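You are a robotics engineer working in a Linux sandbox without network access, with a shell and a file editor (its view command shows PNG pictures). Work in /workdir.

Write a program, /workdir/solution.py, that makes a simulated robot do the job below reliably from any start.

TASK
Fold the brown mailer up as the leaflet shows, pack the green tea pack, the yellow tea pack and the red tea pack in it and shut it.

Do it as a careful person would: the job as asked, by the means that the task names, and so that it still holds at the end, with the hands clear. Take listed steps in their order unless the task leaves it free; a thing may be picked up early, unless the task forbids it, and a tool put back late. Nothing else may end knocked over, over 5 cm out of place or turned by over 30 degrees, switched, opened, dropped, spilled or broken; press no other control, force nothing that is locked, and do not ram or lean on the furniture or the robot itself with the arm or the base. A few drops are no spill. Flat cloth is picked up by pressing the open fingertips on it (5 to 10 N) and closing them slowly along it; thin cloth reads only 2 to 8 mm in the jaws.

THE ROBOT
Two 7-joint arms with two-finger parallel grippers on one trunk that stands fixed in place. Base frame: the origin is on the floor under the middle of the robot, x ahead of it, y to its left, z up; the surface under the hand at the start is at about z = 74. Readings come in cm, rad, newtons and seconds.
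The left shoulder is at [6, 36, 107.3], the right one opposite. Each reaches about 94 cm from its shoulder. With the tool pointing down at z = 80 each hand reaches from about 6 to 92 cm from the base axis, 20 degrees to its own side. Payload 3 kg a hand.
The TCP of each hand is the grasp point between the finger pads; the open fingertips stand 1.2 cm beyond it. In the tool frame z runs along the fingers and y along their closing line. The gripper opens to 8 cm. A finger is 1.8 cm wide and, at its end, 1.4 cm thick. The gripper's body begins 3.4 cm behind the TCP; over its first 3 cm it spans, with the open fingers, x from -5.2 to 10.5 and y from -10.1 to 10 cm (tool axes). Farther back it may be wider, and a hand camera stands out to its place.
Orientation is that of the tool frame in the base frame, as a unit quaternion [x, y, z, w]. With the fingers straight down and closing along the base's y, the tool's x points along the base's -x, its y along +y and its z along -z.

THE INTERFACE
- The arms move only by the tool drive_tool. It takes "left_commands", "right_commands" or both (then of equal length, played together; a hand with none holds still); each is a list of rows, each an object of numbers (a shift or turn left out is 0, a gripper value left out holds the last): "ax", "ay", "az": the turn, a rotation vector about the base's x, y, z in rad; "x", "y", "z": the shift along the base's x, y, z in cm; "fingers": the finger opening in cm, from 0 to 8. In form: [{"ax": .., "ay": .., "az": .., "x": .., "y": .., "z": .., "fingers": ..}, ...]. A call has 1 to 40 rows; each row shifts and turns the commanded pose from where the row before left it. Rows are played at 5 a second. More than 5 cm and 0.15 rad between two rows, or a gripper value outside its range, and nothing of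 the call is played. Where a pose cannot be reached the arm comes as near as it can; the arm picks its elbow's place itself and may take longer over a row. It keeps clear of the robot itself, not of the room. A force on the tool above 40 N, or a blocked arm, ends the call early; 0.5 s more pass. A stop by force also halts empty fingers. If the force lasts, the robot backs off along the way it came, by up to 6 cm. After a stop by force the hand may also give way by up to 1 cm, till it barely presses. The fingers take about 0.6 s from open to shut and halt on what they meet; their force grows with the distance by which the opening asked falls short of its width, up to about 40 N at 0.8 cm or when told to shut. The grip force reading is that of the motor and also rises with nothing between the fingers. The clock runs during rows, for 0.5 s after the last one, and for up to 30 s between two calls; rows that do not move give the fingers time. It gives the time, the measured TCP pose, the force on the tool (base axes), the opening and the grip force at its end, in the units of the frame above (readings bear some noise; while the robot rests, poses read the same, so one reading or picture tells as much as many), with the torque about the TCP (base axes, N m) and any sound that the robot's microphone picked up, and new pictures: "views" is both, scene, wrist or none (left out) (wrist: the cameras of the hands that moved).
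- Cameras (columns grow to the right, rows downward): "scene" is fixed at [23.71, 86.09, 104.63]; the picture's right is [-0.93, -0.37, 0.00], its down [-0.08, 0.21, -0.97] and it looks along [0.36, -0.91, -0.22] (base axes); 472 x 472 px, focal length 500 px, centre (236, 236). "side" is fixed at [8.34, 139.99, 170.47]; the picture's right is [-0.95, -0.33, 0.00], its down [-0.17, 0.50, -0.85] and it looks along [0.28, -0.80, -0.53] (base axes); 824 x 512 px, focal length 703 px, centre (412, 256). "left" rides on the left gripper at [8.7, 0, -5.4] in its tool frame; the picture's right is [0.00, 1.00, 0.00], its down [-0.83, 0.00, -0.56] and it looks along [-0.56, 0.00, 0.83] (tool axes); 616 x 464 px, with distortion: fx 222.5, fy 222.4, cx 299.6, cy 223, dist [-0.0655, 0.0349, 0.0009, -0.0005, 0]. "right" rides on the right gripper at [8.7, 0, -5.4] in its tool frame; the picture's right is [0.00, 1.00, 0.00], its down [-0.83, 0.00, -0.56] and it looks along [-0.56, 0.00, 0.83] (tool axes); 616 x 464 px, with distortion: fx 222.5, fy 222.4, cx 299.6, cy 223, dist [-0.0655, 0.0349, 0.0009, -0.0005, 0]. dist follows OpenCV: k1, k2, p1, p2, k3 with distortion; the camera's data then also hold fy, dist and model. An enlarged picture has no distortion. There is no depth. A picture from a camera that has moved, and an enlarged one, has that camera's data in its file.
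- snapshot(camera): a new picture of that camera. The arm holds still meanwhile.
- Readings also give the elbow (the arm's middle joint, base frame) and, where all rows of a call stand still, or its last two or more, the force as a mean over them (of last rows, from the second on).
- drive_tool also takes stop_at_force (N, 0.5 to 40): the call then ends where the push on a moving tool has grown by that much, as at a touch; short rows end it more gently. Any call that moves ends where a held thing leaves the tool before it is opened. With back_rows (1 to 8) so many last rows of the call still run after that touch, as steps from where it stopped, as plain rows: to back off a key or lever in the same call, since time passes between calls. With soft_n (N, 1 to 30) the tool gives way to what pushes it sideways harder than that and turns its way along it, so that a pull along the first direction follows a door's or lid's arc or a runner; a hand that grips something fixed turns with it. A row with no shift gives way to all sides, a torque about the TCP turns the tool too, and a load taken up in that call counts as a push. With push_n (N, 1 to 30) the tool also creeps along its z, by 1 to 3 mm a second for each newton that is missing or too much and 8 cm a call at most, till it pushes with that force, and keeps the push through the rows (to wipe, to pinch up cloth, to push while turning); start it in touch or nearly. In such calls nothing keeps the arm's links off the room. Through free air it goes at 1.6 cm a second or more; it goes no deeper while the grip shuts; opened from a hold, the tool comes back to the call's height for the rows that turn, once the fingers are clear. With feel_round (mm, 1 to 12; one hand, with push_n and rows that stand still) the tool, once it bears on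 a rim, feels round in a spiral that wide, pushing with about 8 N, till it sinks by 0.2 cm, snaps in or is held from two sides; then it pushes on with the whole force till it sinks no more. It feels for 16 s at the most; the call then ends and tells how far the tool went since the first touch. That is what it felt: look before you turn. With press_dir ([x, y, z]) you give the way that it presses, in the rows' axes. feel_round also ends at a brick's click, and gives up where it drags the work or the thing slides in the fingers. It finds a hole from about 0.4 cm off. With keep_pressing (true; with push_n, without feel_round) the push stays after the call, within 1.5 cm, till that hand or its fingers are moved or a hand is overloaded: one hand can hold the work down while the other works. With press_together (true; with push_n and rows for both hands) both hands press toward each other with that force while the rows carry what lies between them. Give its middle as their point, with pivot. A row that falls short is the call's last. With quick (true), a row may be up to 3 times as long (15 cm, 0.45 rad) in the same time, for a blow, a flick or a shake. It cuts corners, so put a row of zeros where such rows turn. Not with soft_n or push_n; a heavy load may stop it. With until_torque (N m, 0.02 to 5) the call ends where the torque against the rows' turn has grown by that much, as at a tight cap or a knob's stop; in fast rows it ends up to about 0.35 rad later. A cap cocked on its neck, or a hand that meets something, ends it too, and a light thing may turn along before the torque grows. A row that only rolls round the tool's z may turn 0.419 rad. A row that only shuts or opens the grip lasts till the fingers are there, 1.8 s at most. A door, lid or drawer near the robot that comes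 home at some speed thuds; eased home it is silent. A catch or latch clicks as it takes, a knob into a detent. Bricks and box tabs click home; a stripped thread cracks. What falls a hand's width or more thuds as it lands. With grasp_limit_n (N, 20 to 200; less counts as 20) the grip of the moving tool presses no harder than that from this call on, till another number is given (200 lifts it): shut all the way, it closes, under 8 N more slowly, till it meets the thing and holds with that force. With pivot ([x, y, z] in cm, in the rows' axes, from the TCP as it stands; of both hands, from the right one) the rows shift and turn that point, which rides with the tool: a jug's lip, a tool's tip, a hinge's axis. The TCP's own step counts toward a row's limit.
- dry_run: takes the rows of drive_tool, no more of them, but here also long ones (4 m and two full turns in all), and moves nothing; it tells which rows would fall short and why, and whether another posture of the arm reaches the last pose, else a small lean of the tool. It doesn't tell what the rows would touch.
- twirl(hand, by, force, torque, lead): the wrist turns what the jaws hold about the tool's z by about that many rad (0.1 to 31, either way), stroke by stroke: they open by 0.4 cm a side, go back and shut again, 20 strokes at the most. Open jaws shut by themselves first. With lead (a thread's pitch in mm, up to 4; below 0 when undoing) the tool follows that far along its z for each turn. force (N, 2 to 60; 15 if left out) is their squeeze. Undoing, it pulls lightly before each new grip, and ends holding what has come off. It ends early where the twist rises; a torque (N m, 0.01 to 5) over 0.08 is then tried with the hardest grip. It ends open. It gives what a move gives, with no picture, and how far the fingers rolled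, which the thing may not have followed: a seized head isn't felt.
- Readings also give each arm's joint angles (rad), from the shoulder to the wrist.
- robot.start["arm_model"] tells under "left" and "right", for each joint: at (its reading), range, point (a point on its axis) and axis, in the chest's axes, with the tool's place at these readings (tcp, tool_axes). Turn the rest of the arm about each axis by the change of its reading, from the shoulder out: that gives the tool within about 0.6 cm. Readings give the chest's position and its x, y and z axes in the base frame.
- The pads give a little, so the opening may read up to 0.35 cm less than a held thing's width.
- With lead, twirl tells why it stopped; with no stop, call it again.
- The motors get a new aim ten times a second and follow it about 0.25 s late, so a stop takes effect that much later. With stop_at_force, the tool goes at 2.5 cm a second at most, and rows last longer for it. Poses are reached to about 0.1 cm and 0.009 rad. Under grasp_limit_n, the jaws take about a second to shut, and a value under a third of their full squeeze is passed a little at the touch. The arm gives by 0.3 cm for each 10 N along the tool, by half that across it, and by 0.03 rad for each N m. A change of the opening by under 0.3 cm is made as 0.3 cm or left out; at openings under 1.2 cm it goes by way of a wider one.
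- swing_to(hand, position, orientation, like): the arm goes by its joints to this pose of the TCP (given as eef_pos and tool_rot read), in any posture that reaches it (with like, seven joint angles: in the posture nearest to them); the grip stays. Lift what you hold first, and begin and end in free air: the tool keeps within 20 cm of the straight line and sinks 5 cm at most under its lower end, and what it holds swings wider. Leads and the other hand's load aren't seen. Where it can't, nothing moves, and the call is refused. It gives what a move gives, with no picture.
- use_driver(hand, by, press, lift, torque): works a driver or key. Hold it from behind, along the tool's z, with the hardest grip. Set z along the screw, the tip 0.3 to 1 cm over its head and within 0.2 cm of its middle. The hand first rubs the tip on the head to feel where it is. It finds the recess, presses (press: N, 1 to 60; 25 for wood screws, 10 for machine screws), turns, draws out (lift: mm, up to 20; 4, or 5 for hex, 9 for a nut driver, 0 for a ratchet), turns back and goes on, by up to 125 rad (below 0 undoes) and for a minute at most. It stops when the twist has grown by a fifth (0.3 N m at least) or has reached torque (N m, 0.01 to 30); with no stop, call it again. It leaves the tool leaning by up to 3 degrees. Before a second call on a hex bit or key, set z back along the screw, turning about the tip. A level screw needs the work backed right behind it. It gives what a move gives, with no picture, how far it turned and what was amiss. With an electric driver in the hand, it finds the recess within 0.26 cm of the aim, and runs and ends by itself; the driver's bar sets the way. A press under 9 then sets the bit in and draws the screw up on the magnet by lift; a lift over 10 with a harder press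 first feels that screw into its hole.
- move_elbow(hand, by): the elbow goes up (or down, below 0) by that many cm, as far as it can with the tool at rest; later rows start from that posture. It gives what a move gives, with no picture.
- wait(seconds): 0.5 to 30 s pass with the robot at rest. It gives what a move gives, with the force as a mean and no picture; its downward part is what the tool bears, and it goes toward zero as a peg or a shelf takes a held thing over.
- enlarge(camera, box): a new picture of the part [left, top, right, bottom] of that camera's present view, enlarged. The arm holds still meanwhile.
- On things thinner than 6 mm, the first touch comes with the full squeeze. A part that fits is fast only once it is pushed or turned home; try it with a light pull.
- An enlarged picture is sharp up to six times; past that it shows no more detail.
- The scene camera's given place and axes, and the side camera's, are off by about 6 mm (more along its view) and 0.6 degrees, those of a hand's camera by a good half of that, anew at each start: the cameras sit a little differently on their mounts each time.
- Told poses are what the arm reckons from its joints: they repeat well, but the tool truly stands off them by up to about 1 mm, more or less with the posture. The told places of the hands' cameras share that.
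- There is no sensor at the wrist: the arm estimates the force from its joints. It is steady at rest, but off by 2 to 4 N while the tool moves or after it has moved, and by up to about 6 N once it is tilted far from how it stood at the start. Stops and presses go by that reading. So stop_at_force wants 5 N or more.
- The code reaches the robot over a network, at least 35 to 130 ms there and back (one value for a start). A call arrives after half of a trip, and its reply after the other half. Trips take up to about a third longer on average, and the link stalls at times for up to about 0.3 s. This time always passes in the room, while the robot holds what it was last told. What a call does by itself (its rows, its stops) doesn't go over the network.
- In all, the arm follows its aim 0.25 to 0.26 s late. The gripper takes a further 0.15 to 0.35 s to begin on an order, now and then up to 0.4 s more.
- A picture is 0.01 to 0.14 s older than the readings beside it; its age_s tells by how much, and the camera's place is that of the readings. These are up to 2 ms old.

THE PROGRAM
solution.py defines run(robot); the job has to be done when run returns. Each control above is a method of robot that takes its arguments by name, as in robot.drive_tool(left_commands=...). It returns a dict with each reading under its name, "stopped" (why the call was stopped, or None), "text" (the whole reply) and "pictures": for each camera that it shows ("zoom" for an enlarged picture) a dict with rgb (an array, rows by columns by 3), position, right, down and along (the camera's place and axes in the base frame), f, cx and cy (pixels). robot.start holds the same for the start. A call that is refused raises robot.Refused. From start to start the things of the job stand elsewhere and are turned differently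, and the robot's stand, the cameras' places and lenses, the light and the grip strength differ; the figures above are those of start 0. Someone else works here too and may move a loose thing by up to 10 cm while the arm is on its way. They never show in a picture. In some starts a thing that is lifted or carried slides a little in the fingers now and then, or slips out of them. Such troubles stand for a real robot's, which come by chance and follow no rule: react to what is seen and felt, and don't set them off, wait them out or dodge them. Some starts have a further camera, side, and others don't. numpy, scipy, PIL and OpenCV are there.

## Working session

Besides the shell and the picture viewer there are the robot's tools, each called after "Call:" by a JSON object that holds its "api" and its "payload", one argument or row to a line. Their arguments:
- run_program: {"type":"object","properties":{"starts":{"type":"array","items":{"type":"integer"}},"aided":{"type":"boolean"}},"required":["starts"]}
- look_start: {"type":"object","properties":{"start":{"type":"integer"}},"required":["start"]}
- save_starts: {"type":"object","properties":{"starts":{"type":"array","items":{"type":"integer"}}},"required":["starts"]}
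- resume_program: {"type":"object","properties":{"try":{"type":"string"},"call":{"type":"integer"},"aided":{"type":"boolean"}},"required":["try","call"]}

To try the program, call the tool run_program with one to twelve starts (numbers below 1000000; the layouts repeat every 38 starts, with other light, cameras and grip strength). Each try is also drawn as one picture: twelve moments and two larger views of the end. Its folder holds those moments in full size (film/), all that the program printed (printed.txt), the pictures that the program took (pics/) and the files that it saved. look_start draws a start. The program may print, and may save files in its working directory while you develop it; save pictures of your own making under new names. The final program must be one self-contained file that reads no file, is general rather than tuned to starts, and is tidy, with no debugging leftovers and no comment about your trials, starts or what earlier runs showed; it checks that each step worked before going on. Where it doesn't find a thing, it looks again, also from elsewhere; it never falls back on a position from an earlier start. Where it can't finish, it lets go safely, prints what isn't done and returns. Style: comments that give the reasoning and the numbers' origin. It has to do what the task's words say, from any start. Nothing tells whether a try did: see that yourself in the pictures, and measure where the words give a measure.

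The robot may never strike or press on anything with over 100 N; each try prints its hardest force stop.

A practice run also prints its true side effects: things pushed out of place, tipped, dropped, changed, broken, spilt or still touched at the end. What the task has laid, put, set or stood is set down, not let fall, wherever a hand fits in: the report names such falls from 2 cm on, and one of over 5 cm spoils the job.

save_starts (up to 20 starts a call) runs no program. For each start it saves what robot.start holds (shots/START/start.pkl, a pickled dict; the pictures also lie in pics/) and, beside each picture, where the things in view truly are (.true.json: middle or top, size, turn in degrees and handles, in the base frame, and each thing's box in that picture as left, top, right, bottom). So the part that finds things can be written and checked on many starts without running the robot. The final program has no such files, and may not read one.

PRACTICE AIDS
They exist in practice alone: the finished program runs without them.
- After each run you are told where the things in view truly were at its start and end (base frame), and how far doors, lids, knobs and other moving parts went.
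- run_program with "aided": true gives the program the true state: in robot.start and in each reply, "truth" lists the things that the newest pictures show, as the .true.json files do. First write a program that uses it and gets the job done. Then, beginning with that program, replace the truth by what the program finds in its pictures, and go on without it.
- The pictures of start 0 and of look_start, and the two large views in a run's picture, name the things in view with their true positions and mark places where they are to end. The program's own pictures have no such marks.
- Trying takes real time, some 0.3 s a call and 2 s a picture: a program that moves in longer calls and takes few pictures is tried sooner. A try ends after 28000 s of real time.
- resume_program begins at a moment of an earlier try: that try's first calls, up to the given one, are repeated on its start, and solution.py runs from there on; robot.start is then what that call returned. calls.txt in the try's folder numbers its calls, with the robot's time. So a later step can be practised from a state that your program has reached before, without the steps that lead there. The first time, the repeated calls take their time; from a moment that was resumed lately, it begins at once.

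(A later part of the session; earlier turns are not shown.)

```bash
cd /workdir && cat p1.py p2.py
```

```text
"""Fold the mailer from its flat blank, pack the three tea packs in it and shut it.

The hand cameras find everything by laying a jointed model of the mailer on the
outline of its colour. The work then goes: packs out of the way, blank slid to where
both arms reach it, ears, front and back wall, side walls with their tabs, packs,
wings, tuck and lid. A crease keeps about 58 % of the angle it was held at, so
whatever has to stand by itself is overbent first.

Lengths are in cm, angles in degrees and forces in N.
"""
from collections import Counter
from contextlib import suppress
from functools import partial
from itertools import product

import cv2
import numpy as np
from scipy.ndimage import map_coordinates
from scipy.optimize import brentq, least_squares
from scipy.spatial.transform import Rotation as Rot

HANDS = ('left', 'right')
TABLE = 74.0
EX, EY, EZ = np.eye(3)

# The gripper. Where the robot's description has no figure, it is read off the pictures.
TIP = np.array([0, 0, 1.2])     # middle of the fingertips in the tool frame
FINGER = 1.35                   # thickness of a fingertip
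PALM = 4.6                      # from the fingertips to the gripper's body
NEAREST, REACH = 35, 77         # level distances from the shoulder that suit the fingers straight down

# The mailer, measured on top views of the blank. Its frame has the origin under the
# middle of the floor, X along the long side and Y toward the lid.
HALF = 0.15                     # half the card's thickness
SIDE_X, WALL_Y = 9.83, 5.91     # creases round the floor
EAR_X, EAR_LENGTH = 9.48, 5.47  # the ears' creases, and from there to their ends
SIDE_LENGTH = 12.07             # outer wall, top strip and inner wall lying flat
WING_X = 8.72                   # the wings' creases
LID_LENGTH, TUCK_LENGTH = 11.44, 5.16
LID_HINGE = np.array([0, WALL_Y, 5.94])             # with the back wall upright
BLANK_MIDDLE, BLANK_RADIUS = (0, 4.9, 0), 24.4      # the circle round the flat blank

PACKS = ('green', 'yellow', 'red')
PACK_SIZE = (4.0, 7.6, 3.0)


class Trouble(Exception):
    """A step did not work out; the text says how."""


# ---------------------------------------------------------------- geometry

def vec(*v):
    return np.array(v, float)


def unit(v):
    return np.asarray(v, float) / np.linalg.norm(v)


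def sind(a):
    return np.sin(np.radians(a))


def cosd(a):
    return np.cos(np.radians(a))


def wrap(a):
    return (a + 180) % 360 - 180


def turn(axis, angle):
    return Rot.from_rotvec(unit(axis) * np.radians(angle))


def steps(a, b, size):
    return np.linspace(a, b, 1 + max(1, int(np.ceil(abs(b - a) / size))))


def path(*stops, size=3):
    """Tuples on the straight legs between these, without the first."""
    stops = np.array(stops, float)
    return [a + (b - a) * t for a, b in zip(stops, stops[1:])
            for t in steps(0, 1, size / max(1e-3, abs(b - a).max()))[1:]]


def to_segment(p, a, b):
    """Distance, seen from above, of a point from the segment a-b."""
    p, d = np.subtract(p[:2], a[:2]), np.subtract(b[:2], a[:2])
    return np.linalg.norm(p - d * np.clip(p @ d / max(d @ d, 1e-9), 0, 1))


def tool(camera, lean=0, toward=None):
    """Fingers down with the hand's camera on this side; then the wrist leans that way, or toward."""
    x = unit(camera)
    upright = Rot.from_matrix(np.c_[x, np.cross(x, EZ), -EZ])
    return turn(np.cross(EZ, camera if toward is None else toward), lean) * upright


def hand_at(side):
    """The hand that works on the mailer's right (+1) or left (-1) side."""
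    return 'right' if side > 0 else 'left'


def other(hand):
    return 'right' if hand == 'left' else 'left'


class Frame:
    def __init__(self, origin, rotation):
        self.p, self.R = np.asarray(origin, float), rotation

    @staticmethod
    def flat(x, y, yaw):
        return Frame((x, y, TABLE), turn(EZ, yaw))

    @property
    def yaw(self):
        x = self.R.apply(EX)
        return np.degrees(np.arctan2(x[1], x[0]))

    def __call__(self, points):
        return self.p + self.R.apply(points)

    def local(self, points):
        return self.R.inv().apply(points - self.p)

    def about(self, point, axis, angle):
        R = self.R * turn(axis, angle)
        return Frame(self(point) - R.apply(point), R)

    def at(self, point, R, tool_point=TIP, opening=None):
        """The waypoint that brings a point of the tool to a point of this frame."""
        R = self.R * R
        return self(point) - R.apply(tool_point), R, opening


ORIGIN = Frame((0, 0, 0), Rot.identity())


def wall_frame(F, sy, angle):
    """The front (-1) or back (+1) wall raised from flat."""
    return F.about((0, sy * WALL_Y, HALF), sy * EX, angle)


def mailer(angles):
    """The mailer's panels, each a frame and the corners of a convex slab in it.

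    A crease that is not in angles lies flat.
    """
    panels = []

    def add(F, outline, sx=1, sy=1):
        panels.append((F, vec(*[(sx * x, sy * y, z) for x, y in outline for z in (0, 2 * HALF)])))

    def both(half):
        return half + [(-x, y) for x, y in half]

    def fold(F, crease, side, x):
        return F.about((side * x, 0, HALF), -side * EY, angles.get(crease, 0))

    walls = {sy: wall_frame(ORIGIN, sy, angles.get(('wall', sy), 0)) for sy in (-1, 1)}
    lid = walls[1].about((0, 11.7, HALF), EX, angles.get('lid', 0))
    tuck = lid.about((0, 23.14, HALF), EX, angles.get('tuck', 0))
    add(ORIGIN, both([(SIDE_X, -WALL_Y), (SIDE_X, WALL_Y)]))
    add(lid, both([(WING_X, 11.7), (WING_X, 23.14)]))
    add(tuck, both([(8.2, 23.14), (8.15, 26.5), (7.75, 27.45), (7.1, 28.05), (6, 28.3)]))
    for s in (-1, 1):
        add(walls[s], both([(EAR_X, WALL_Y), (EAR_X, 11.7)]), 1, s)
        for sy in (-1, 1):
            add(fold(walls[sy], ('ear', s, sy), s, EAR_X),
                [(EAR_X, 6.15), (14.95, 6.15), (14.95, 9.9), (12.5, 11.3), (EAR_X, 11.45)], s, sy)
        add(fold(lid, ('wing', s), s, WING_X),
            [(WING_X, 12), (10.2, 12.6), (11.2, 13.4), (12.4, 15), (13.5, 16.8), (13.5, 20.8), (WING_X, 22.5)], s)
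        F = ORIGIN
        for name, x0, y0, x1, y1 in (('outer', SIDE_X, 6, 15.63, 6), ('top', 15.63, 5.55, 16.31, 5.55),
                                     ('inner', 16.31, 5.55, 21.95, 5.3)):
            F = fold(F, (name, s), s, x0)
            add(F, [(x0, -y0), (x0, y0), (x1, -y1), (x1, y1)], s)
    return panels


def block(size):
    """A pack as a model of one slab; its sizes take the place of the angles."""
    return [(ORIGIN, vec(*product((-0.5, 0.5), (-0.5, 0.5), (0, 1))) * [size[k] for k in 'xyz'])]


# ---------------------------------------------------------------- moving

def home(hand):
    """Where a hand waits and turns its wrist: clear of the other, its camera on the whole table."""
    side = 1 if hand == 'left' else -1
    return vec(49, 31 * side, TABLE + 33), tool(vec(-cosd(30), side * sind(30), 0), -12), 8


# Joint angles of either arm at home, worked out from the arm's model: the elbow straight up,
# 19 cm outward and 19 cm inward.
ELBOW_UP = (0.06, -0.23, 0.08, 2.29, -0.06, 1.27, -0.36)
ELBOW_OUT = (-1.6, 0.74, 1.97, 2.24, -0.66, 1.52, 0.17)
ELBOW_IN = (-1.21, -0.7, 1.17, 2.26, 0.51, 1.41, -0.86)


def raised(waypoint, by):
    return (waypoint[0] + by * EZ, *waypoint[1:])


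def nearest(way, p):
    return int(np.argmin([np.linalg.norm(waypoint[0] - p) for waypoint in way]))


class Arms:
    """Both arms, driven by waypoints (place, rotation, opening); None keeps what is there."""

    def __init__(self, robot):
        self.robot, self.reading = robot, robot.start
        chest, axes = vec(*robot.start['chest position']), vec(*robot.start['chest axes'])
        model = robot.start['arm_model']
        self.shoulder = {h: chest + vec(*model[h]['point'][0]) @ axes for h in HANDS}
        self.wrist_range = {h: np.degrees(model[h]['range'][6]) for h in HANDS}
        self.aim = {h: self.pose(h) for h in HANDS}
        self.clicks = 0

    def call(self, name, **arguments):
        try:
            reply = getattr(self.robot, name)(**arguments)
        except self.robot.Refused as refusal:
            raise Trouble(f'{name} was refused: {refusal}')
        if 'left_eef_pos' in reply:
            self.reading = reply
            self.clicks += sum(line.count('click') for line in reply['text'].split('\n') if line.startswith('heard'))
        return reply

    def pose(self, hand):
        return vec(*self.reading[hand + '_eef_pos']), Rot.from_quat(self.reading[hand + '_tool_rot'])

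    def opening(self, hand):
        return self.reading[hand + '_opening']

    def reach(self, hand, p):
        return np.linalg.norm(np.subtract(p[:2], self.shoulder[hand][:2]))

    def wait(self, seconds):
        self.call('wait', seconds=seconds)

    def rows(self, ways, step, swing):
        """The rows that take the hands through their waypoints in step, and where they end."""
        rows, now = {h: [] for h in ways}, {h: self.aim[h] for h in ways}
        for i in range(max(map(len, ways.values()))):
            legs = {}
            for h, way in ways.items():
                p, R, opening = (*way[min(i, len(way) - 1)], None)[:3]
                p, R = now[h][0] if p is None else p, now[h][1] if R is None else R
                legs[h] = (p - now[h][0], (R * now[h][1].inv()).as_rotvec(), opening)
                now[h] = (p, R)
            n = max(1, *(int(np.ceil(max(np.linalg.norm(d) / step, np.linalg.norm(r) / swing) - 1e-6))
                         for d, r, _ in legs.values()))
            for h, (d, r, opening) in legs.items():
                row = dict(zip(('x', 'y', 'z', 'ax', 'ay', 'az'), map(float, np.r_[d, r] / n)))
                if opening is not None:
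                    row['fingers'] = float(opening)
                rows[h] += [row] * n
        return rows, now

    def go(self, ways, step=3.0, swing=0.13, rest=1, feel=False, **options):
        """Drive {hand: waypoint or list of them} at step cm and swing rad a row.

        A stop is trouble, unless the move is meant to feel for something: then it gives False.
        """
        ways = {h: w if isinstance(w, list) else [w] for h, w in ways.items()}
        rows, end = self.rows(ways, step, swing)
        rows = {h + '_commands': r + [{'x': 0.0}] * rest for h, r in rows.items()}
        for i in range(0, len(next(iter(rows.values()))), 40):
            reply = self.call('drive_tool', **{k: r[i:i + 40] for k, r in rows.items()}, **options)
            why = reply['stopped'] or ('out of reach' in reply['text'] and 'a pose was out of reach')
            if why:
                # After a stop the robot counts on from the measured poses of both hands.
                self.aim = {h: self.pose(h) for h in HANDS}
                if 'left the tool' in why and all(self.opening(h) > 2.5 for h in ways):
                    # Card that has touched both open jaws counts as held; losing it does no harm.
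                    return self.go({h: w[nearest(w, self.aim[h][0]):] for h, w in ways.items()},
                                   step, swing, rest, feel, **options)
                if feel and reply['stopped']:
                    return False
                raise Trouble(why)
        self.aim.update(end)
        for h in ways:      # a wrist at its stop falls short without a word
            if (self.pose(h)[1] * end[h][1].inv()).magnitude() > 0.12:
                raise Trouble(f'the {h} wrist cannot turn as it should')
        return True

    def resync(self, hand):
        """In free air, count on from where the hand is: under a heavy load the robot lets its aim creep."""
        if np.linalg.norm(self.pose(hand)[0] - self.aim[hand][0]) > 0.25:
            self.aim[hand] = self.pose(hand)[0], self.aim[hand][1]

    def grip(self, hand, opening):
        # Only ever with the arm still: jaws that close on yielding card in a move read as a lost load.
        rows = [{'fingers': float(opening)}] * 5
        if self.call('drive_tool', **{hand + '_commands': rows})['stopped']:
            self.aim = {h: self.pose(h) for h in HANDS}
            raise Trouble(self.reading['stopped'])

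    def holds_card(self, hand):
        return 0.12 < self.opening(hand) < 0.9      # empty jaws read 0, one ply of card 0.26

    def pinch(self, hand, what):
        self.grip(hand, 0)
        if not self.holds_card(hand):
            raise Trouble(f'the {hand} hand has not got the {what}')

    def lift(self, hands, height):
        ways = {h: (vec(*self.aim[h][0][:2], TABLE + height), None)
                for h in hands if self.aim[h][0][2] < TABLE + height - 0.1}
        if ways:
            self.go(ways)

    def winding(self, hand, p, R):
        """How the tool gets from its aim to this pose with the last joint staying in its range.

        Gives the tilt, the twist about the fingers and that joint's angle in the end. The joint
        has to make up for the shoulder's turn too, and counts the other way in the left arm.
        """
        p0, R0 = self.aim[hand]
        z0, z1 = R0.apply(EZ), R.apply(EZ)
        axis = np.cross(z0, z1)
        tilt = Rot.from_rotvec(axis / max(np.linalg.norm(axis), 1e-9) * np.arctan2(np.linalg.norm(axis), z0 @ z1))
        twist = np.degrees(((tilt * R0).inv() * R).as_rotvec()[2])
        sense = 1 if hand == 'left' else -1
        joint = np.degrees(self.reading[hand + '_joint angles'][6]) \
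            - sense * (twist + self.bearing(hand, p) - self.bearing(hand, p0))
        turns = np.round((joint - self.wrist_range[hand].mean()) / 360)
        return tilt, twist + sense * 360 * turns, joint - 360 * turns

    def bearing(self, hand, p):
        d = p - self.shoulder[hand]
        return np.degrees(np.arctan2(d[1], d[0]))

    def wrist_room(self, hand, way):
        """How far the last joint stays from its stops along these waypoints."""
        joint = np.unwrap([self.winding(hand, *w[:2])[2] for w in way], period=360)
        low, high = self.wrist_range[hand]
        return min(joint.min() - low, high - joint.max())

    def flight(self, hand, waypoint):
        """Waypoints of a straight move through free air, the wrist turning the way it can."""
        p, R, opening = waypoint
        p0, R0 = self.aim[hand]
        tilt, twist, _ = self.winding(hand, p, R)
        return [(p0 + (p - p0) * t, Rot.from_rotvec(tilt.as_rotvec() * t) * R0 * turn(EZ, twist * t), opening)
                for t in steps(0, 1, 1 / 6)[1:]]

    def reachable(self, ways):
        """The robot's own verdict on going from home through these waypoints, both hands at once."""
        rows, _ = self.rows({h: self.flight(h, (home(h)[0], way[0][1], None)) + [raised(way[0], 8)] + way
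                             for h, way in ways.items()}, 100, 3)
        return 'fall short' not in self.call('dry_run', **{h + '_commands': r for h, r in rows.items()})['text']

    def fly(self, ways):
        self.go({h: self.flight(h, w) for h, w in ways.items()}, step=4.8, swing=0.148, rest=2)
        for h in ways:
            self.resync(h)

    def settle(self, hand, posture=ELBOW_UP):
        """At home, put the arm into a known posture; the elbow wanders as the rows add up."""
        if abs(np.subtract(self.reading[hand + '_joint angles'], posture)).max() > 0.12:
            p, R, _ = home(hand)
            self.call('swing_to', hand=hand, position=p.tolist(), orientation=R.as_quat().tolist(), like=list(posture))
            self.aim[hand] = p, R
```

```bash
cd /workdir && cat p3.py p4.py
```

```text
# ---------------------------------------------------------------- seeing

class Camera:
    """What is learnt about a hand camera: the bare table's tone, and how it sits off its told place."""

    def __init__(self):
        self.table_tone = None
        self.mount = np.zeros(6)


class View:
    """One picture of a hand camera, freed of its distortion."""

    def __init__(self, picture, camera, hand_frame, opening):
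        self.camera = camera
        self.p = vec(*picture['position'])
        self.axes = np.c_[picture['right'], picture['down'], picture['along']]
        self.f = vec(picture['f'], picture['fy'])
        self.c = vec(picture['cx'], picture['cy']) - 0.5    # counted from the first pixel's middle
        lens = vec((self.f[0], 0, self.c[0]), (0, self.f[1], self.c[1]), (0, 0, 1)), vec(*picture['dist'])
        rgb = cv2.GaussianBlur(cv2.undistort(picture['rgb'], *lens).astype('f4'), (0, 0), 0.8)
        # Ratios of the channels tell the colour whatever the light; the 4 tames the grain in the dark.
        r, g, b = np.moveaxis(np.log(rgb + 4), 2, 0)
        self.tone = np.dstack([r - b, r - g, g])
        self.masks = {}
        # The picture's lower part shows the gripper itself, here as boxes a little too large.
        own = [vec(*product((-6, 2.4), (-11, 11), (-3.5, -8)))]
        own += [vec(*[(x * wide, s * (opening / 2 + y), z) for x in (-1, 1)
                      for wide, back, z in ((1.2, 1.8, 1.5), (1.6, 3.3, -3.4)) for y in (-0.3, back)])
                for s in (-1, 1)]
        self.free = cv2.erode(cv2.undistort(np.ones(r.shape, 'u1'), *lens), np.ones((5, 5)), borderValue=0)
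        self.free[self.render(hand_frame, [(ORIGIN, corners) for corners in own]) > 0] = 0

    def inside(self, points, mount=None):
        """Points of the base frame in the camera's own."""
        mount = self.camera.mount if mount is None else mount
        return ((points - self.p) @ self.axes - mount[:3]) @ Rot.from_rotvec(mount[3:]).as_matrix()

    def project(self, points, mount=None):
        q = self.inside(points, mount)
        return q[..., :2] / np.maximum(q[..., 2:], 0.5) * self.f + self.c

    def sample(self, image, pixels, unseen=0.0):
        """The image at these pixels; unseen where they are off the picture or on the gripper."""
        u, v = np.moveaxis(np.rint(pixels).astype(int), -1, 0)
        seen = (u >= 0) & (u < image.shape[1]) & (v >= 0) & (v < image.shape[0])
        u, v = u * seen, v * seen
        return np.where(seen & (self.free[v, u] > 0), image[v, u], unseen)

    def learn_table_tone(self):
        """Most of the middle of the table is bare, and nothing on it is both as bright and as grey."""
        pixels = self.project(ground(np.arange(52, 76), np.arange(-50, 51))).reshape(-1, 2)
        tone = np.stack([self.sample(self.tone[..., i], pixels, np.nan) for i in range(3)], 1)
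        tone = tone[tone[:, 2] > np.nanpercentile(tone[:, 2], 80) - 0.3]
        self.camera.table_tone = np.median(tone[tone[:, 0] < np.percentile(tone[:, 0], 25) + 0.1], 0)

    def mask(self, colour):
        """1 where the picture has this colour, with soft edges.

        Against the table, log(red/blue) and log(red/green) are 0.30 and 0.14 on the card (up to
        twice that inside the box), 1.2 and 0.16 on yellow, 0.8 and 0.8 on red, -0.25 and -0.55
        on green. The limits lie about half way, so that edges stay where they are.
        """
        if colour not in self.masks:
            a, b, light = np.moveaxis(self.tone - self.camera.table_tone, 2, 0)
            found = {'table': (a > -0.1) & (a < 0.16) & (abs(b) < 0.08) & (abs(light + 0.1) < 0.45),
                     'brown': (a > 0.16) & (a < 0.8) & (b > 0.05) & (b > 0.25 * a) & (b < 0.4),
                     'yellow': (a > 0.6) & (b < 0.25 * a),
                     'red': (b > 0.38) & (b > 0.65 * a),
                     'green': (b < -0.25) & (b < 1.2 * a)}[colour]
            found = cv2.medianBlur(found.astype('u1'), 3) * self.free
            if colour in PACKS:     # one convex patch, with the print on it filled in
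                joined = cv2.morphologyEx(found, cv2.MORPH_CLOSE, np.ones((5, 5)))
                patches = cv2.findContours(joined, cv2.RETR_EXTERNAL, cv2.CHAIN_APPROX_SIMPLE)[0]
                found = np.zeros_like(found)
                for patch in sorted(patches, key=cv2.contourArea)[-1:]:
                    if cv2.contourArea(patch) > 30:
                        cv2.fillConvexPoly(found, cv2.convexHull(patch), 1)
            self.masks[colour] = cv2.GaussianBlur(found.astype('f4'), (0, 0), 0.8)
        return self.masks[colour]

    def hull(self, F, panel):
        """A slab's corners that bound its picture, in order, and their pixels; cut off 1 cm from the lens."""
        G, corners = panel
        depth = self.inside(F(G(corners)))[:, 2] - 1
        i, j = np.nonzero((depth > 0)[:, None] & (depth <= 0))
        cut = corners[i] + (corners[j] - corners[i]) * (depth[i] / (depth[i] - depth[j]))[:, None]
        corners = np.r_[corners[depth > 0], cut]
        if not len(corners):
            return corners, corners[:, :2]
        pixels = self.project(F(G(corners)))
        order = cv2.convexHull(pixels.astype('f4'), returnPoints=False)[:, 0]
        return corners[order], pixels[order]

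    def render(self, F, panels):
        image = np.zeros(self.tone.shape[:2], 'u1')
        for panel in panels:
            pixels = self.hull(F, panel)[1]
            if len(pixels):
                cv2.fillConvexPoly(image, np.rint(pixels * 16).astype('i4'), 1, shift=4)
        return image

    def edges(self, F, panels, colour, reach):
        """Points on the model's outline, and where within reach of each the colour really ends.

        Gives for those that found an edge: their panel, their place in it, the edge's pixel and
        the outward normal in cm a pixel; then the number of points that were in sight.
        """
        index, points, normals = [], [], []
        for k, panel in enumerate(panels):
            corners, pixels = self.hull(F, panel)
            for a, b, d in zip(corners, np.roll(corners, -1, 0), np.roll(pixels, -1, 0) - pixels):
                if np.linalg.norm(d) > 3:
                    for t in steps(0, 1, 0.4 / np.linalg.norm(b - a))[1:-1]:
                        index.append(k)
                        points.append(a + (b - a) * t)
                        normals.append(unit((d[1], -d[0])))
        index, points, normals = np.array(index, int), np.reshape(points, (-1, 3)), np.reshape(normals, (-1, 2))
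        placed = place(F, panels, index, points)
        pixels, scale = self.project(placed), self.f[0] / self.inside(placed)[:, 2:]
        # Not on the outline are edges with more of the model beyond them, and the slits between panels.
        model = self.render(F, panels)
        keep = np.all([self.sample(model, pixels + normals * np.maximum(d * scale, 2), 1) == 0
                       for d in (0.2, 0.5, 0.8)] + [self.sample(self.free, pixels - 4 * normals) > 0], 0)
        index, points, pixels, normals, scale = (x[keep] for x in (index, points, pixels, normals, scale))
        offsets = np.linspace(-reach, reach, 41)
        line = pixels[:, None] + offsets[:, None] * (normals * scale)[:, None]
        level = map_coordinates(self.mask(colour), [line[..., 1], line[..., 0]], order=1, mode='nearest') - 0.5
        ends = (level[:, :-1] > 0) & (level[:, 1:] <= 0)
        rows, k = np.arange(len(index)), np.where(ends, abs(offsets[:-1]), np.inf).argmin(1)
        share = level[rows, k] / np.maximum(level[rows, k] - level[rows, k + 1], 1e-6)
        edge = line[rows, k] + share[:, None] * (line[rows, k + 1] - line[rows, k])
        return (*(x[ends[rows, k]] for x in (index, points, edge, normals / scale)), len(index))


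def ground(xs, ys, height=0):
    """A grid of points on the table."""
    return np.stack(np.broadcast_arrays(vec(*xs)[:, None], vec(*ys), TABLE + height), -1)


def place(F, panels, index, points):
    """Points given in the frames of their panels, in the base frame."""
    R, p = vec(*[G.R.as_matrix() for G, _ in panels]), vec(*[G.p for G, _ in panels])
    return (np.einsum('nij,nj->ni', R[index], points) + p[index]) @ F.R.as_matrix().T + F.p


def candidates(views, panels, colour, xs, ys, yaws):
    """Poses on a grid at which most of the model falls on its colour: the best of some turns, best first."""
    points = np.vstack([G(share * V + (1 - share) * V.mean(0))[::2] for G, V in panels for share in (0.85, 0.4)])
    grid = ground(xs, ys).reshape(-1, 1, 3)

    def cover(yaw):
        seen = [v.sample(v.mask(colour), v.project(grid + turn(EZ, yaw).apply(points)), np.nan) for v in views]
        return np.nan_to_num(np.fmax.reduce(seen), nan=0.7).mean(1)

    score = vec(*map(cover, yaws))
    best = score.max(1)
    peaks = [i for i in np.argsort(-best) if best[i] >= max(best[i - 1], best[(i + 1) % len(best)])]
    return [Frame.flat(*grid[score[i].argmax(), 0, :2], yaws[i]) for i in peaks[:5]]


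def fit(views, model, angles, colour, F, loose=(), cameras=()):
    """Slide and turn a model on the table till its outline lies on the colour's edges.

    The loose angles and the mounts of the cameras are fitted along. Gives the frame, the
    angles and the share of the outline that was found within 0.25 cm.
    """
    first = np.r_[F.p[:2], F.yaw, [angles.get(k, 0) for k in loose], [m for c in cameras for m in c.mount]]
    # What keeps values in place that the pictures say little about: an edge point is good to
    # 0.1 cm, a mount to 0.3 cm and 0.006 rad by the robot's description.
    spread = np.r_[3, 3, 10, [10] * len(loose), ([0.3] * 3 + [0.006] * 3) * len(cameras)]
    expected = np.r_[first[:3 + len(loose)], np.zeros(6 * len(cameras))]
    rigid = model(angles)

    def unpack(x):
        bent = {**angles, **dict(zip(loose, x[3:]))}
        mounts = dict(zip(cameras, x[3 + len(loose):].reshape(-1, 6)))
        return Frame.flat(*x[:3]), bent, model(bent) if loose else rigid, mounts

    def misses(x, edges):
        G, _, panels, mounts = unpack(x)
        return np.concatenate([((v.project(place(G, panels, index, points), mounts.get(v.camera)) - edge) * normals).sum(1)
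                               for v, (index, points, edge, normals, _) in zip(views, edges)])

    x = first
    for reach in (2.0, 1.2, 0.6, 0.5):
        F, _, panels, _ = unpack(x)
        edges = [v.edges(F, panels, colour, reach) for v in views]
        x = least_squares(lambda x: np.r_[misses(x, edges), 0.1 * (x - expected) / spread], x,
                          loss='cauchy', f_scale=reach / 4, x_scale=spread, max_nfev=12).x
        F, angles_now, _, mounts = unpack(x)
        for camera, mount in mounts.items():
            camera.mount = mount
    return F, angles_now, (abs(misses(x, edges)) < 0.25).sum() / max(20, sum(e[-1] for e in edges))


class Job(Arms):
    """The arms together with what their cameras have found out."""

    def __init__(self, robot):
        super().__init__(robot)
        self.cameras = {h: Camera() for h in HANDS}
        self.F = None           # the mailer's frame
        self.angles = {}        # its creases
        self.packs = {}         # colour: (frame, sizes)
        self.table = None       # near edge, leaflet's foot, right edge, left edge
        self.packed = []        # the colours that are in the mailer
        self.load = None        # the hand that carries a pack, and the way it has come
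        self.views = []         # the newest pictures of the whole mailer
        self.tried = Counter()  # how often each way of taking hold has been chosen

    def view(self, hand):
        picture = self.call('snapshot', camera=hand)['pictures'][hand]
        view = View(picture, self.cameras[hand], Frame(*self.pose(hand)), self.opening(hand))
        if view.camera.table_tone is None:
            view.learn_table_tone()
        return view

    def ceiling(self):
        """The TCP's height at which the fingers pass over the mailer as it stands."""
        return 4 + max(6, *(G(V)[:, 2].max() for G, V in mailer(self.angles)))

    def park(self, hands=HANDS):
        hands = [h for h in hands if np.linalg.norm(self.aim[h][0] - home(h)[0]) > 0.5
                 or (self.aim[h][1] * home(h)[1].inv()).magnitude() > 0.05]
        if hands:
            self.lift(hands, self.ceiling())
            # Hands that are near each other part before they turn, and one that stood aside comes last.
            inner = [h for h in hands if abs(self.aim[h][0][1]) < abs(home(h)[0][1])] or hands
            self.go({h: (self.aim[h][0] + 0.6 * (home(h)[0] - self.aim[h][0]), None) for h in inner}, step=4.8)
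            self.fly({h: home(h) for h in hands})
            for h in hands:
                self.settle(h)

    def hover(self, ways):
        """Bring the hands over these waypoints; wrists that have far to turn do so at home."""
        tops = {h: raised(w, max(0, TABLE + self.ceiling() - w[0][2])) for h, w in ways.items()}
        turning = [h for h in ways if abs(self.winding(h, *tops[h][:2])[1]) > 25]
        self.lift(ways, self.ceiling())
        if turning:
            self.park(turning)
            self.fly({h: (home(h)[0], *tops[h][1:]) for h in turning})
        self.fly(tops)

    def approach(self, ways):
        """Go to waypoints by the mailer, making sure on the way that nobody has moved it."""
        self.hover(ways)
        self.confirm(ways)
        self.go(ways)
        self.confirm(ways)

    def confirm(self, hands):
        """Nine tenths of the outline show where they should; after a shift by 3 cm under half of it does."""
        edges = [self.view(h).edges(self.F, mailer(self.angles), 'brown', 0.7) for h in hands]
        self.share = sum(len(e[0]) for e in edges) / max(1, sum(e[-1] for e in edges))
        if self.share < 0.7:
            raise Trouble('the mailer is not where it was')

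    def locate(self, views, loose=(), cameras=()):
        """Find the mailer where it was, or else anywhere on the middle of the table."""
        tries = [fit(views, mailer, self.angles, 'brown', self.F, loose)] if self.F else []
        if not tries or tries[0][2] < 0.6:
            starts = candidates(views, mailer(self.angles), 'brown',
                                np.arange(34, 82, 2), np.arange(-30, 31, 2), np.arange(0, 360, 5))
            tries += [fit(views, mailer, self.angles, 'brown', F, loose) for F in starts]
        F, angles, self.share = max(tries, key=lambda t: t[2])
        if cameras:
            F, angles, self.share = fit(views, mailer, angles, 'brown', F, loose, cameras)
        if self.share < 0.45:
            raise Trouble('the mailer is not to be seen as it should be')
        self.F, self.angles = F, angles

    def measure(self, crease, choices):
        """Take for a crease the angle that explains the newest pictures best."""
        def wrong(angle):
            panels = mailer({**self.angles, crease: angle})
            return sum((abs(v.render(self.F, panels) - v.mask('brown')) * v.free).sum() for v in self.views)

        self.angles[crease] = min(choices, key=wrong)
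        return self.angles[crease]

    def search(self, find, views):
        """Call find with these pictures from home, and as long as it fails, with new ones from further out."""
        for forward, outward in ((14, 0), (0, 16), (14, 16)):
            with suppress(Trouble):
                return find(views)
            self.fly({h: (p + (forward, outward * np.sign(p[1]), 0), R, 8) for h in HANDS for p, R, _ in [home(h)]})
            views = [self.view(h) for h in HANDS]
            self.fly({h: home(h) for h in HANDS})
        return find(views)

    def look(self, sprung=(), cameras=()):
        """Take the hands home and find the mailer from there, with the creases that have sprung back."""
        self.park()
        self.views = [self.view(h) for h in HANDS]
        for crease in sprung:
            self.measure(crease, range(0, 95, 5))
        self.search(lambda views: self.locate(views, sprung, cameras), self.views)

    def face(self):
        """New pictures of the standing mailer, whose lid the fingers hide from home."""
        self.park()
        outward = {'left': vec(-sind(25), cosd(25), 0), 'right': vec(-sind(25), -cosd(25), 0)}
        self.fly({h: (vec(54, 0, TABLE + 33) + 27 * d, tool(d, 25), 8) for h, d in outward.items()})
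        self.views = [self.view(h) for h in HANDS]
        self.fly({h: home(h) for h in HANDS})

    def survey(self):
        """Find the mailer and the table, and how the cameras really sit.

        Their told places would put the blank off by half a centimetre. That error turns with the
        hand, so pictures of the blank from three sides give it away.
        """
        self.F, cameras = None, list(self.cameras.values())
        self.look(cameras=cameras)
        views, middle = list(self.views), self.F(BLANK_MIDDLE)
        middle = vec(np.clip(middle[0], 48, 60), np.clip(middle[1], -8, 8), TABLE)
        for bearing, height in ((100, 24), (55, 30)):
            outward = {'left': vec(cosd(bearing), sind(bearing), 0), 'right': vec(cosd(bearing), -sind(bearing), 0)}
            self.fly({h: (middle + 19 * d + height * EZ, tool(d), 8) for h, d in outward.items()})
            views += [self.view(h) for h in HANDS]
        self.locate(views, cameras=cameras)
        if self.share < 0.75:
            raise Trouble('the pictures of the blank do not agree')
        self.find_table()

    def find_table(self):
        xs, ys = np.arange(22, 112), np.arange(-80, 81)
        grid = ground(xs, ys)
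        bare, brown = (np.max([v.sample(v.mask(c), v.project(grid)) for v in self.views], 0) > 0.5
                       for c in ('table', 'brown'))
        near = np.argmax(bare[:, abs(ys) < 50].mean(1) > 0.3)
        across = bare[near + 3:near + 45].mean(0) > 0.3
        right, left = (s * min(abs(ys[(s * ys > 45) & ~across]), default=80) for s in (-1, 1))
        # The leaflet's paper looks like the table, but its lowest drawings are brown. They are seen
        # about 3 cm behind its foot.
        blank = np.max([v.sample(cv2.dilate(v.render(self.F, mailer(self.angles)), np.ones((7, 7))), v.project(grid))
                        for v in self.views], 0) > 0
        drawings = cv2.erode((brown & ~blank).astype('u1'), np.ones((3, 3)))[:, abs(ys) < 35].any(1)
        far = min(xs[drawings & (xs > xs[near] + 30)] - 4, default=None)
        if far is None:
            raise Trouble('the leaflet is not to be seen')
        self.table = (xs[near], far, right, left)

    def find_pack(self, colour, views, lying=None):
        """Fit a pack on the table, on whichever face it lies."""
        view = max(views, key=lambda v: v.mask(colour).sum())
        rows, columns = np.nonzero(view.mask(colour) > 0.5)
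        if not len(rows):
            raise Trouble(f'the {colour} pack is not to be seen')
        ray = view.axes @ np.r_[(vec(columns.mean(), rows.mean()) - view.c) / view.f, 1]
        x, y, _ = view.p + ray * (TABLE + 1.5 - view.p[2]) / ray[2]
        wide, long, high = PACK_SIZE
        tries = []
        for sizes in [lying] if lying else [dict(zip('xyz', s)) for s in (PACK_SIZE, (high, long, wide), (wide, high, long))]:
            for yaw in (0, 45, 90, 135):
                tries.append(fit([view], block, sizes, colour, Frame.flat(x, y, yaw)))
        F, sizes, self.share = max(tries, key=lambda t: t[2] + 0.1 * (t[1]['z'] == high))
        if self.share < 0.6:
            raise Trouble(f'the {colour} pack is not to be seen clearly')
        self.packs[colour] = F, sizes
        return F
```

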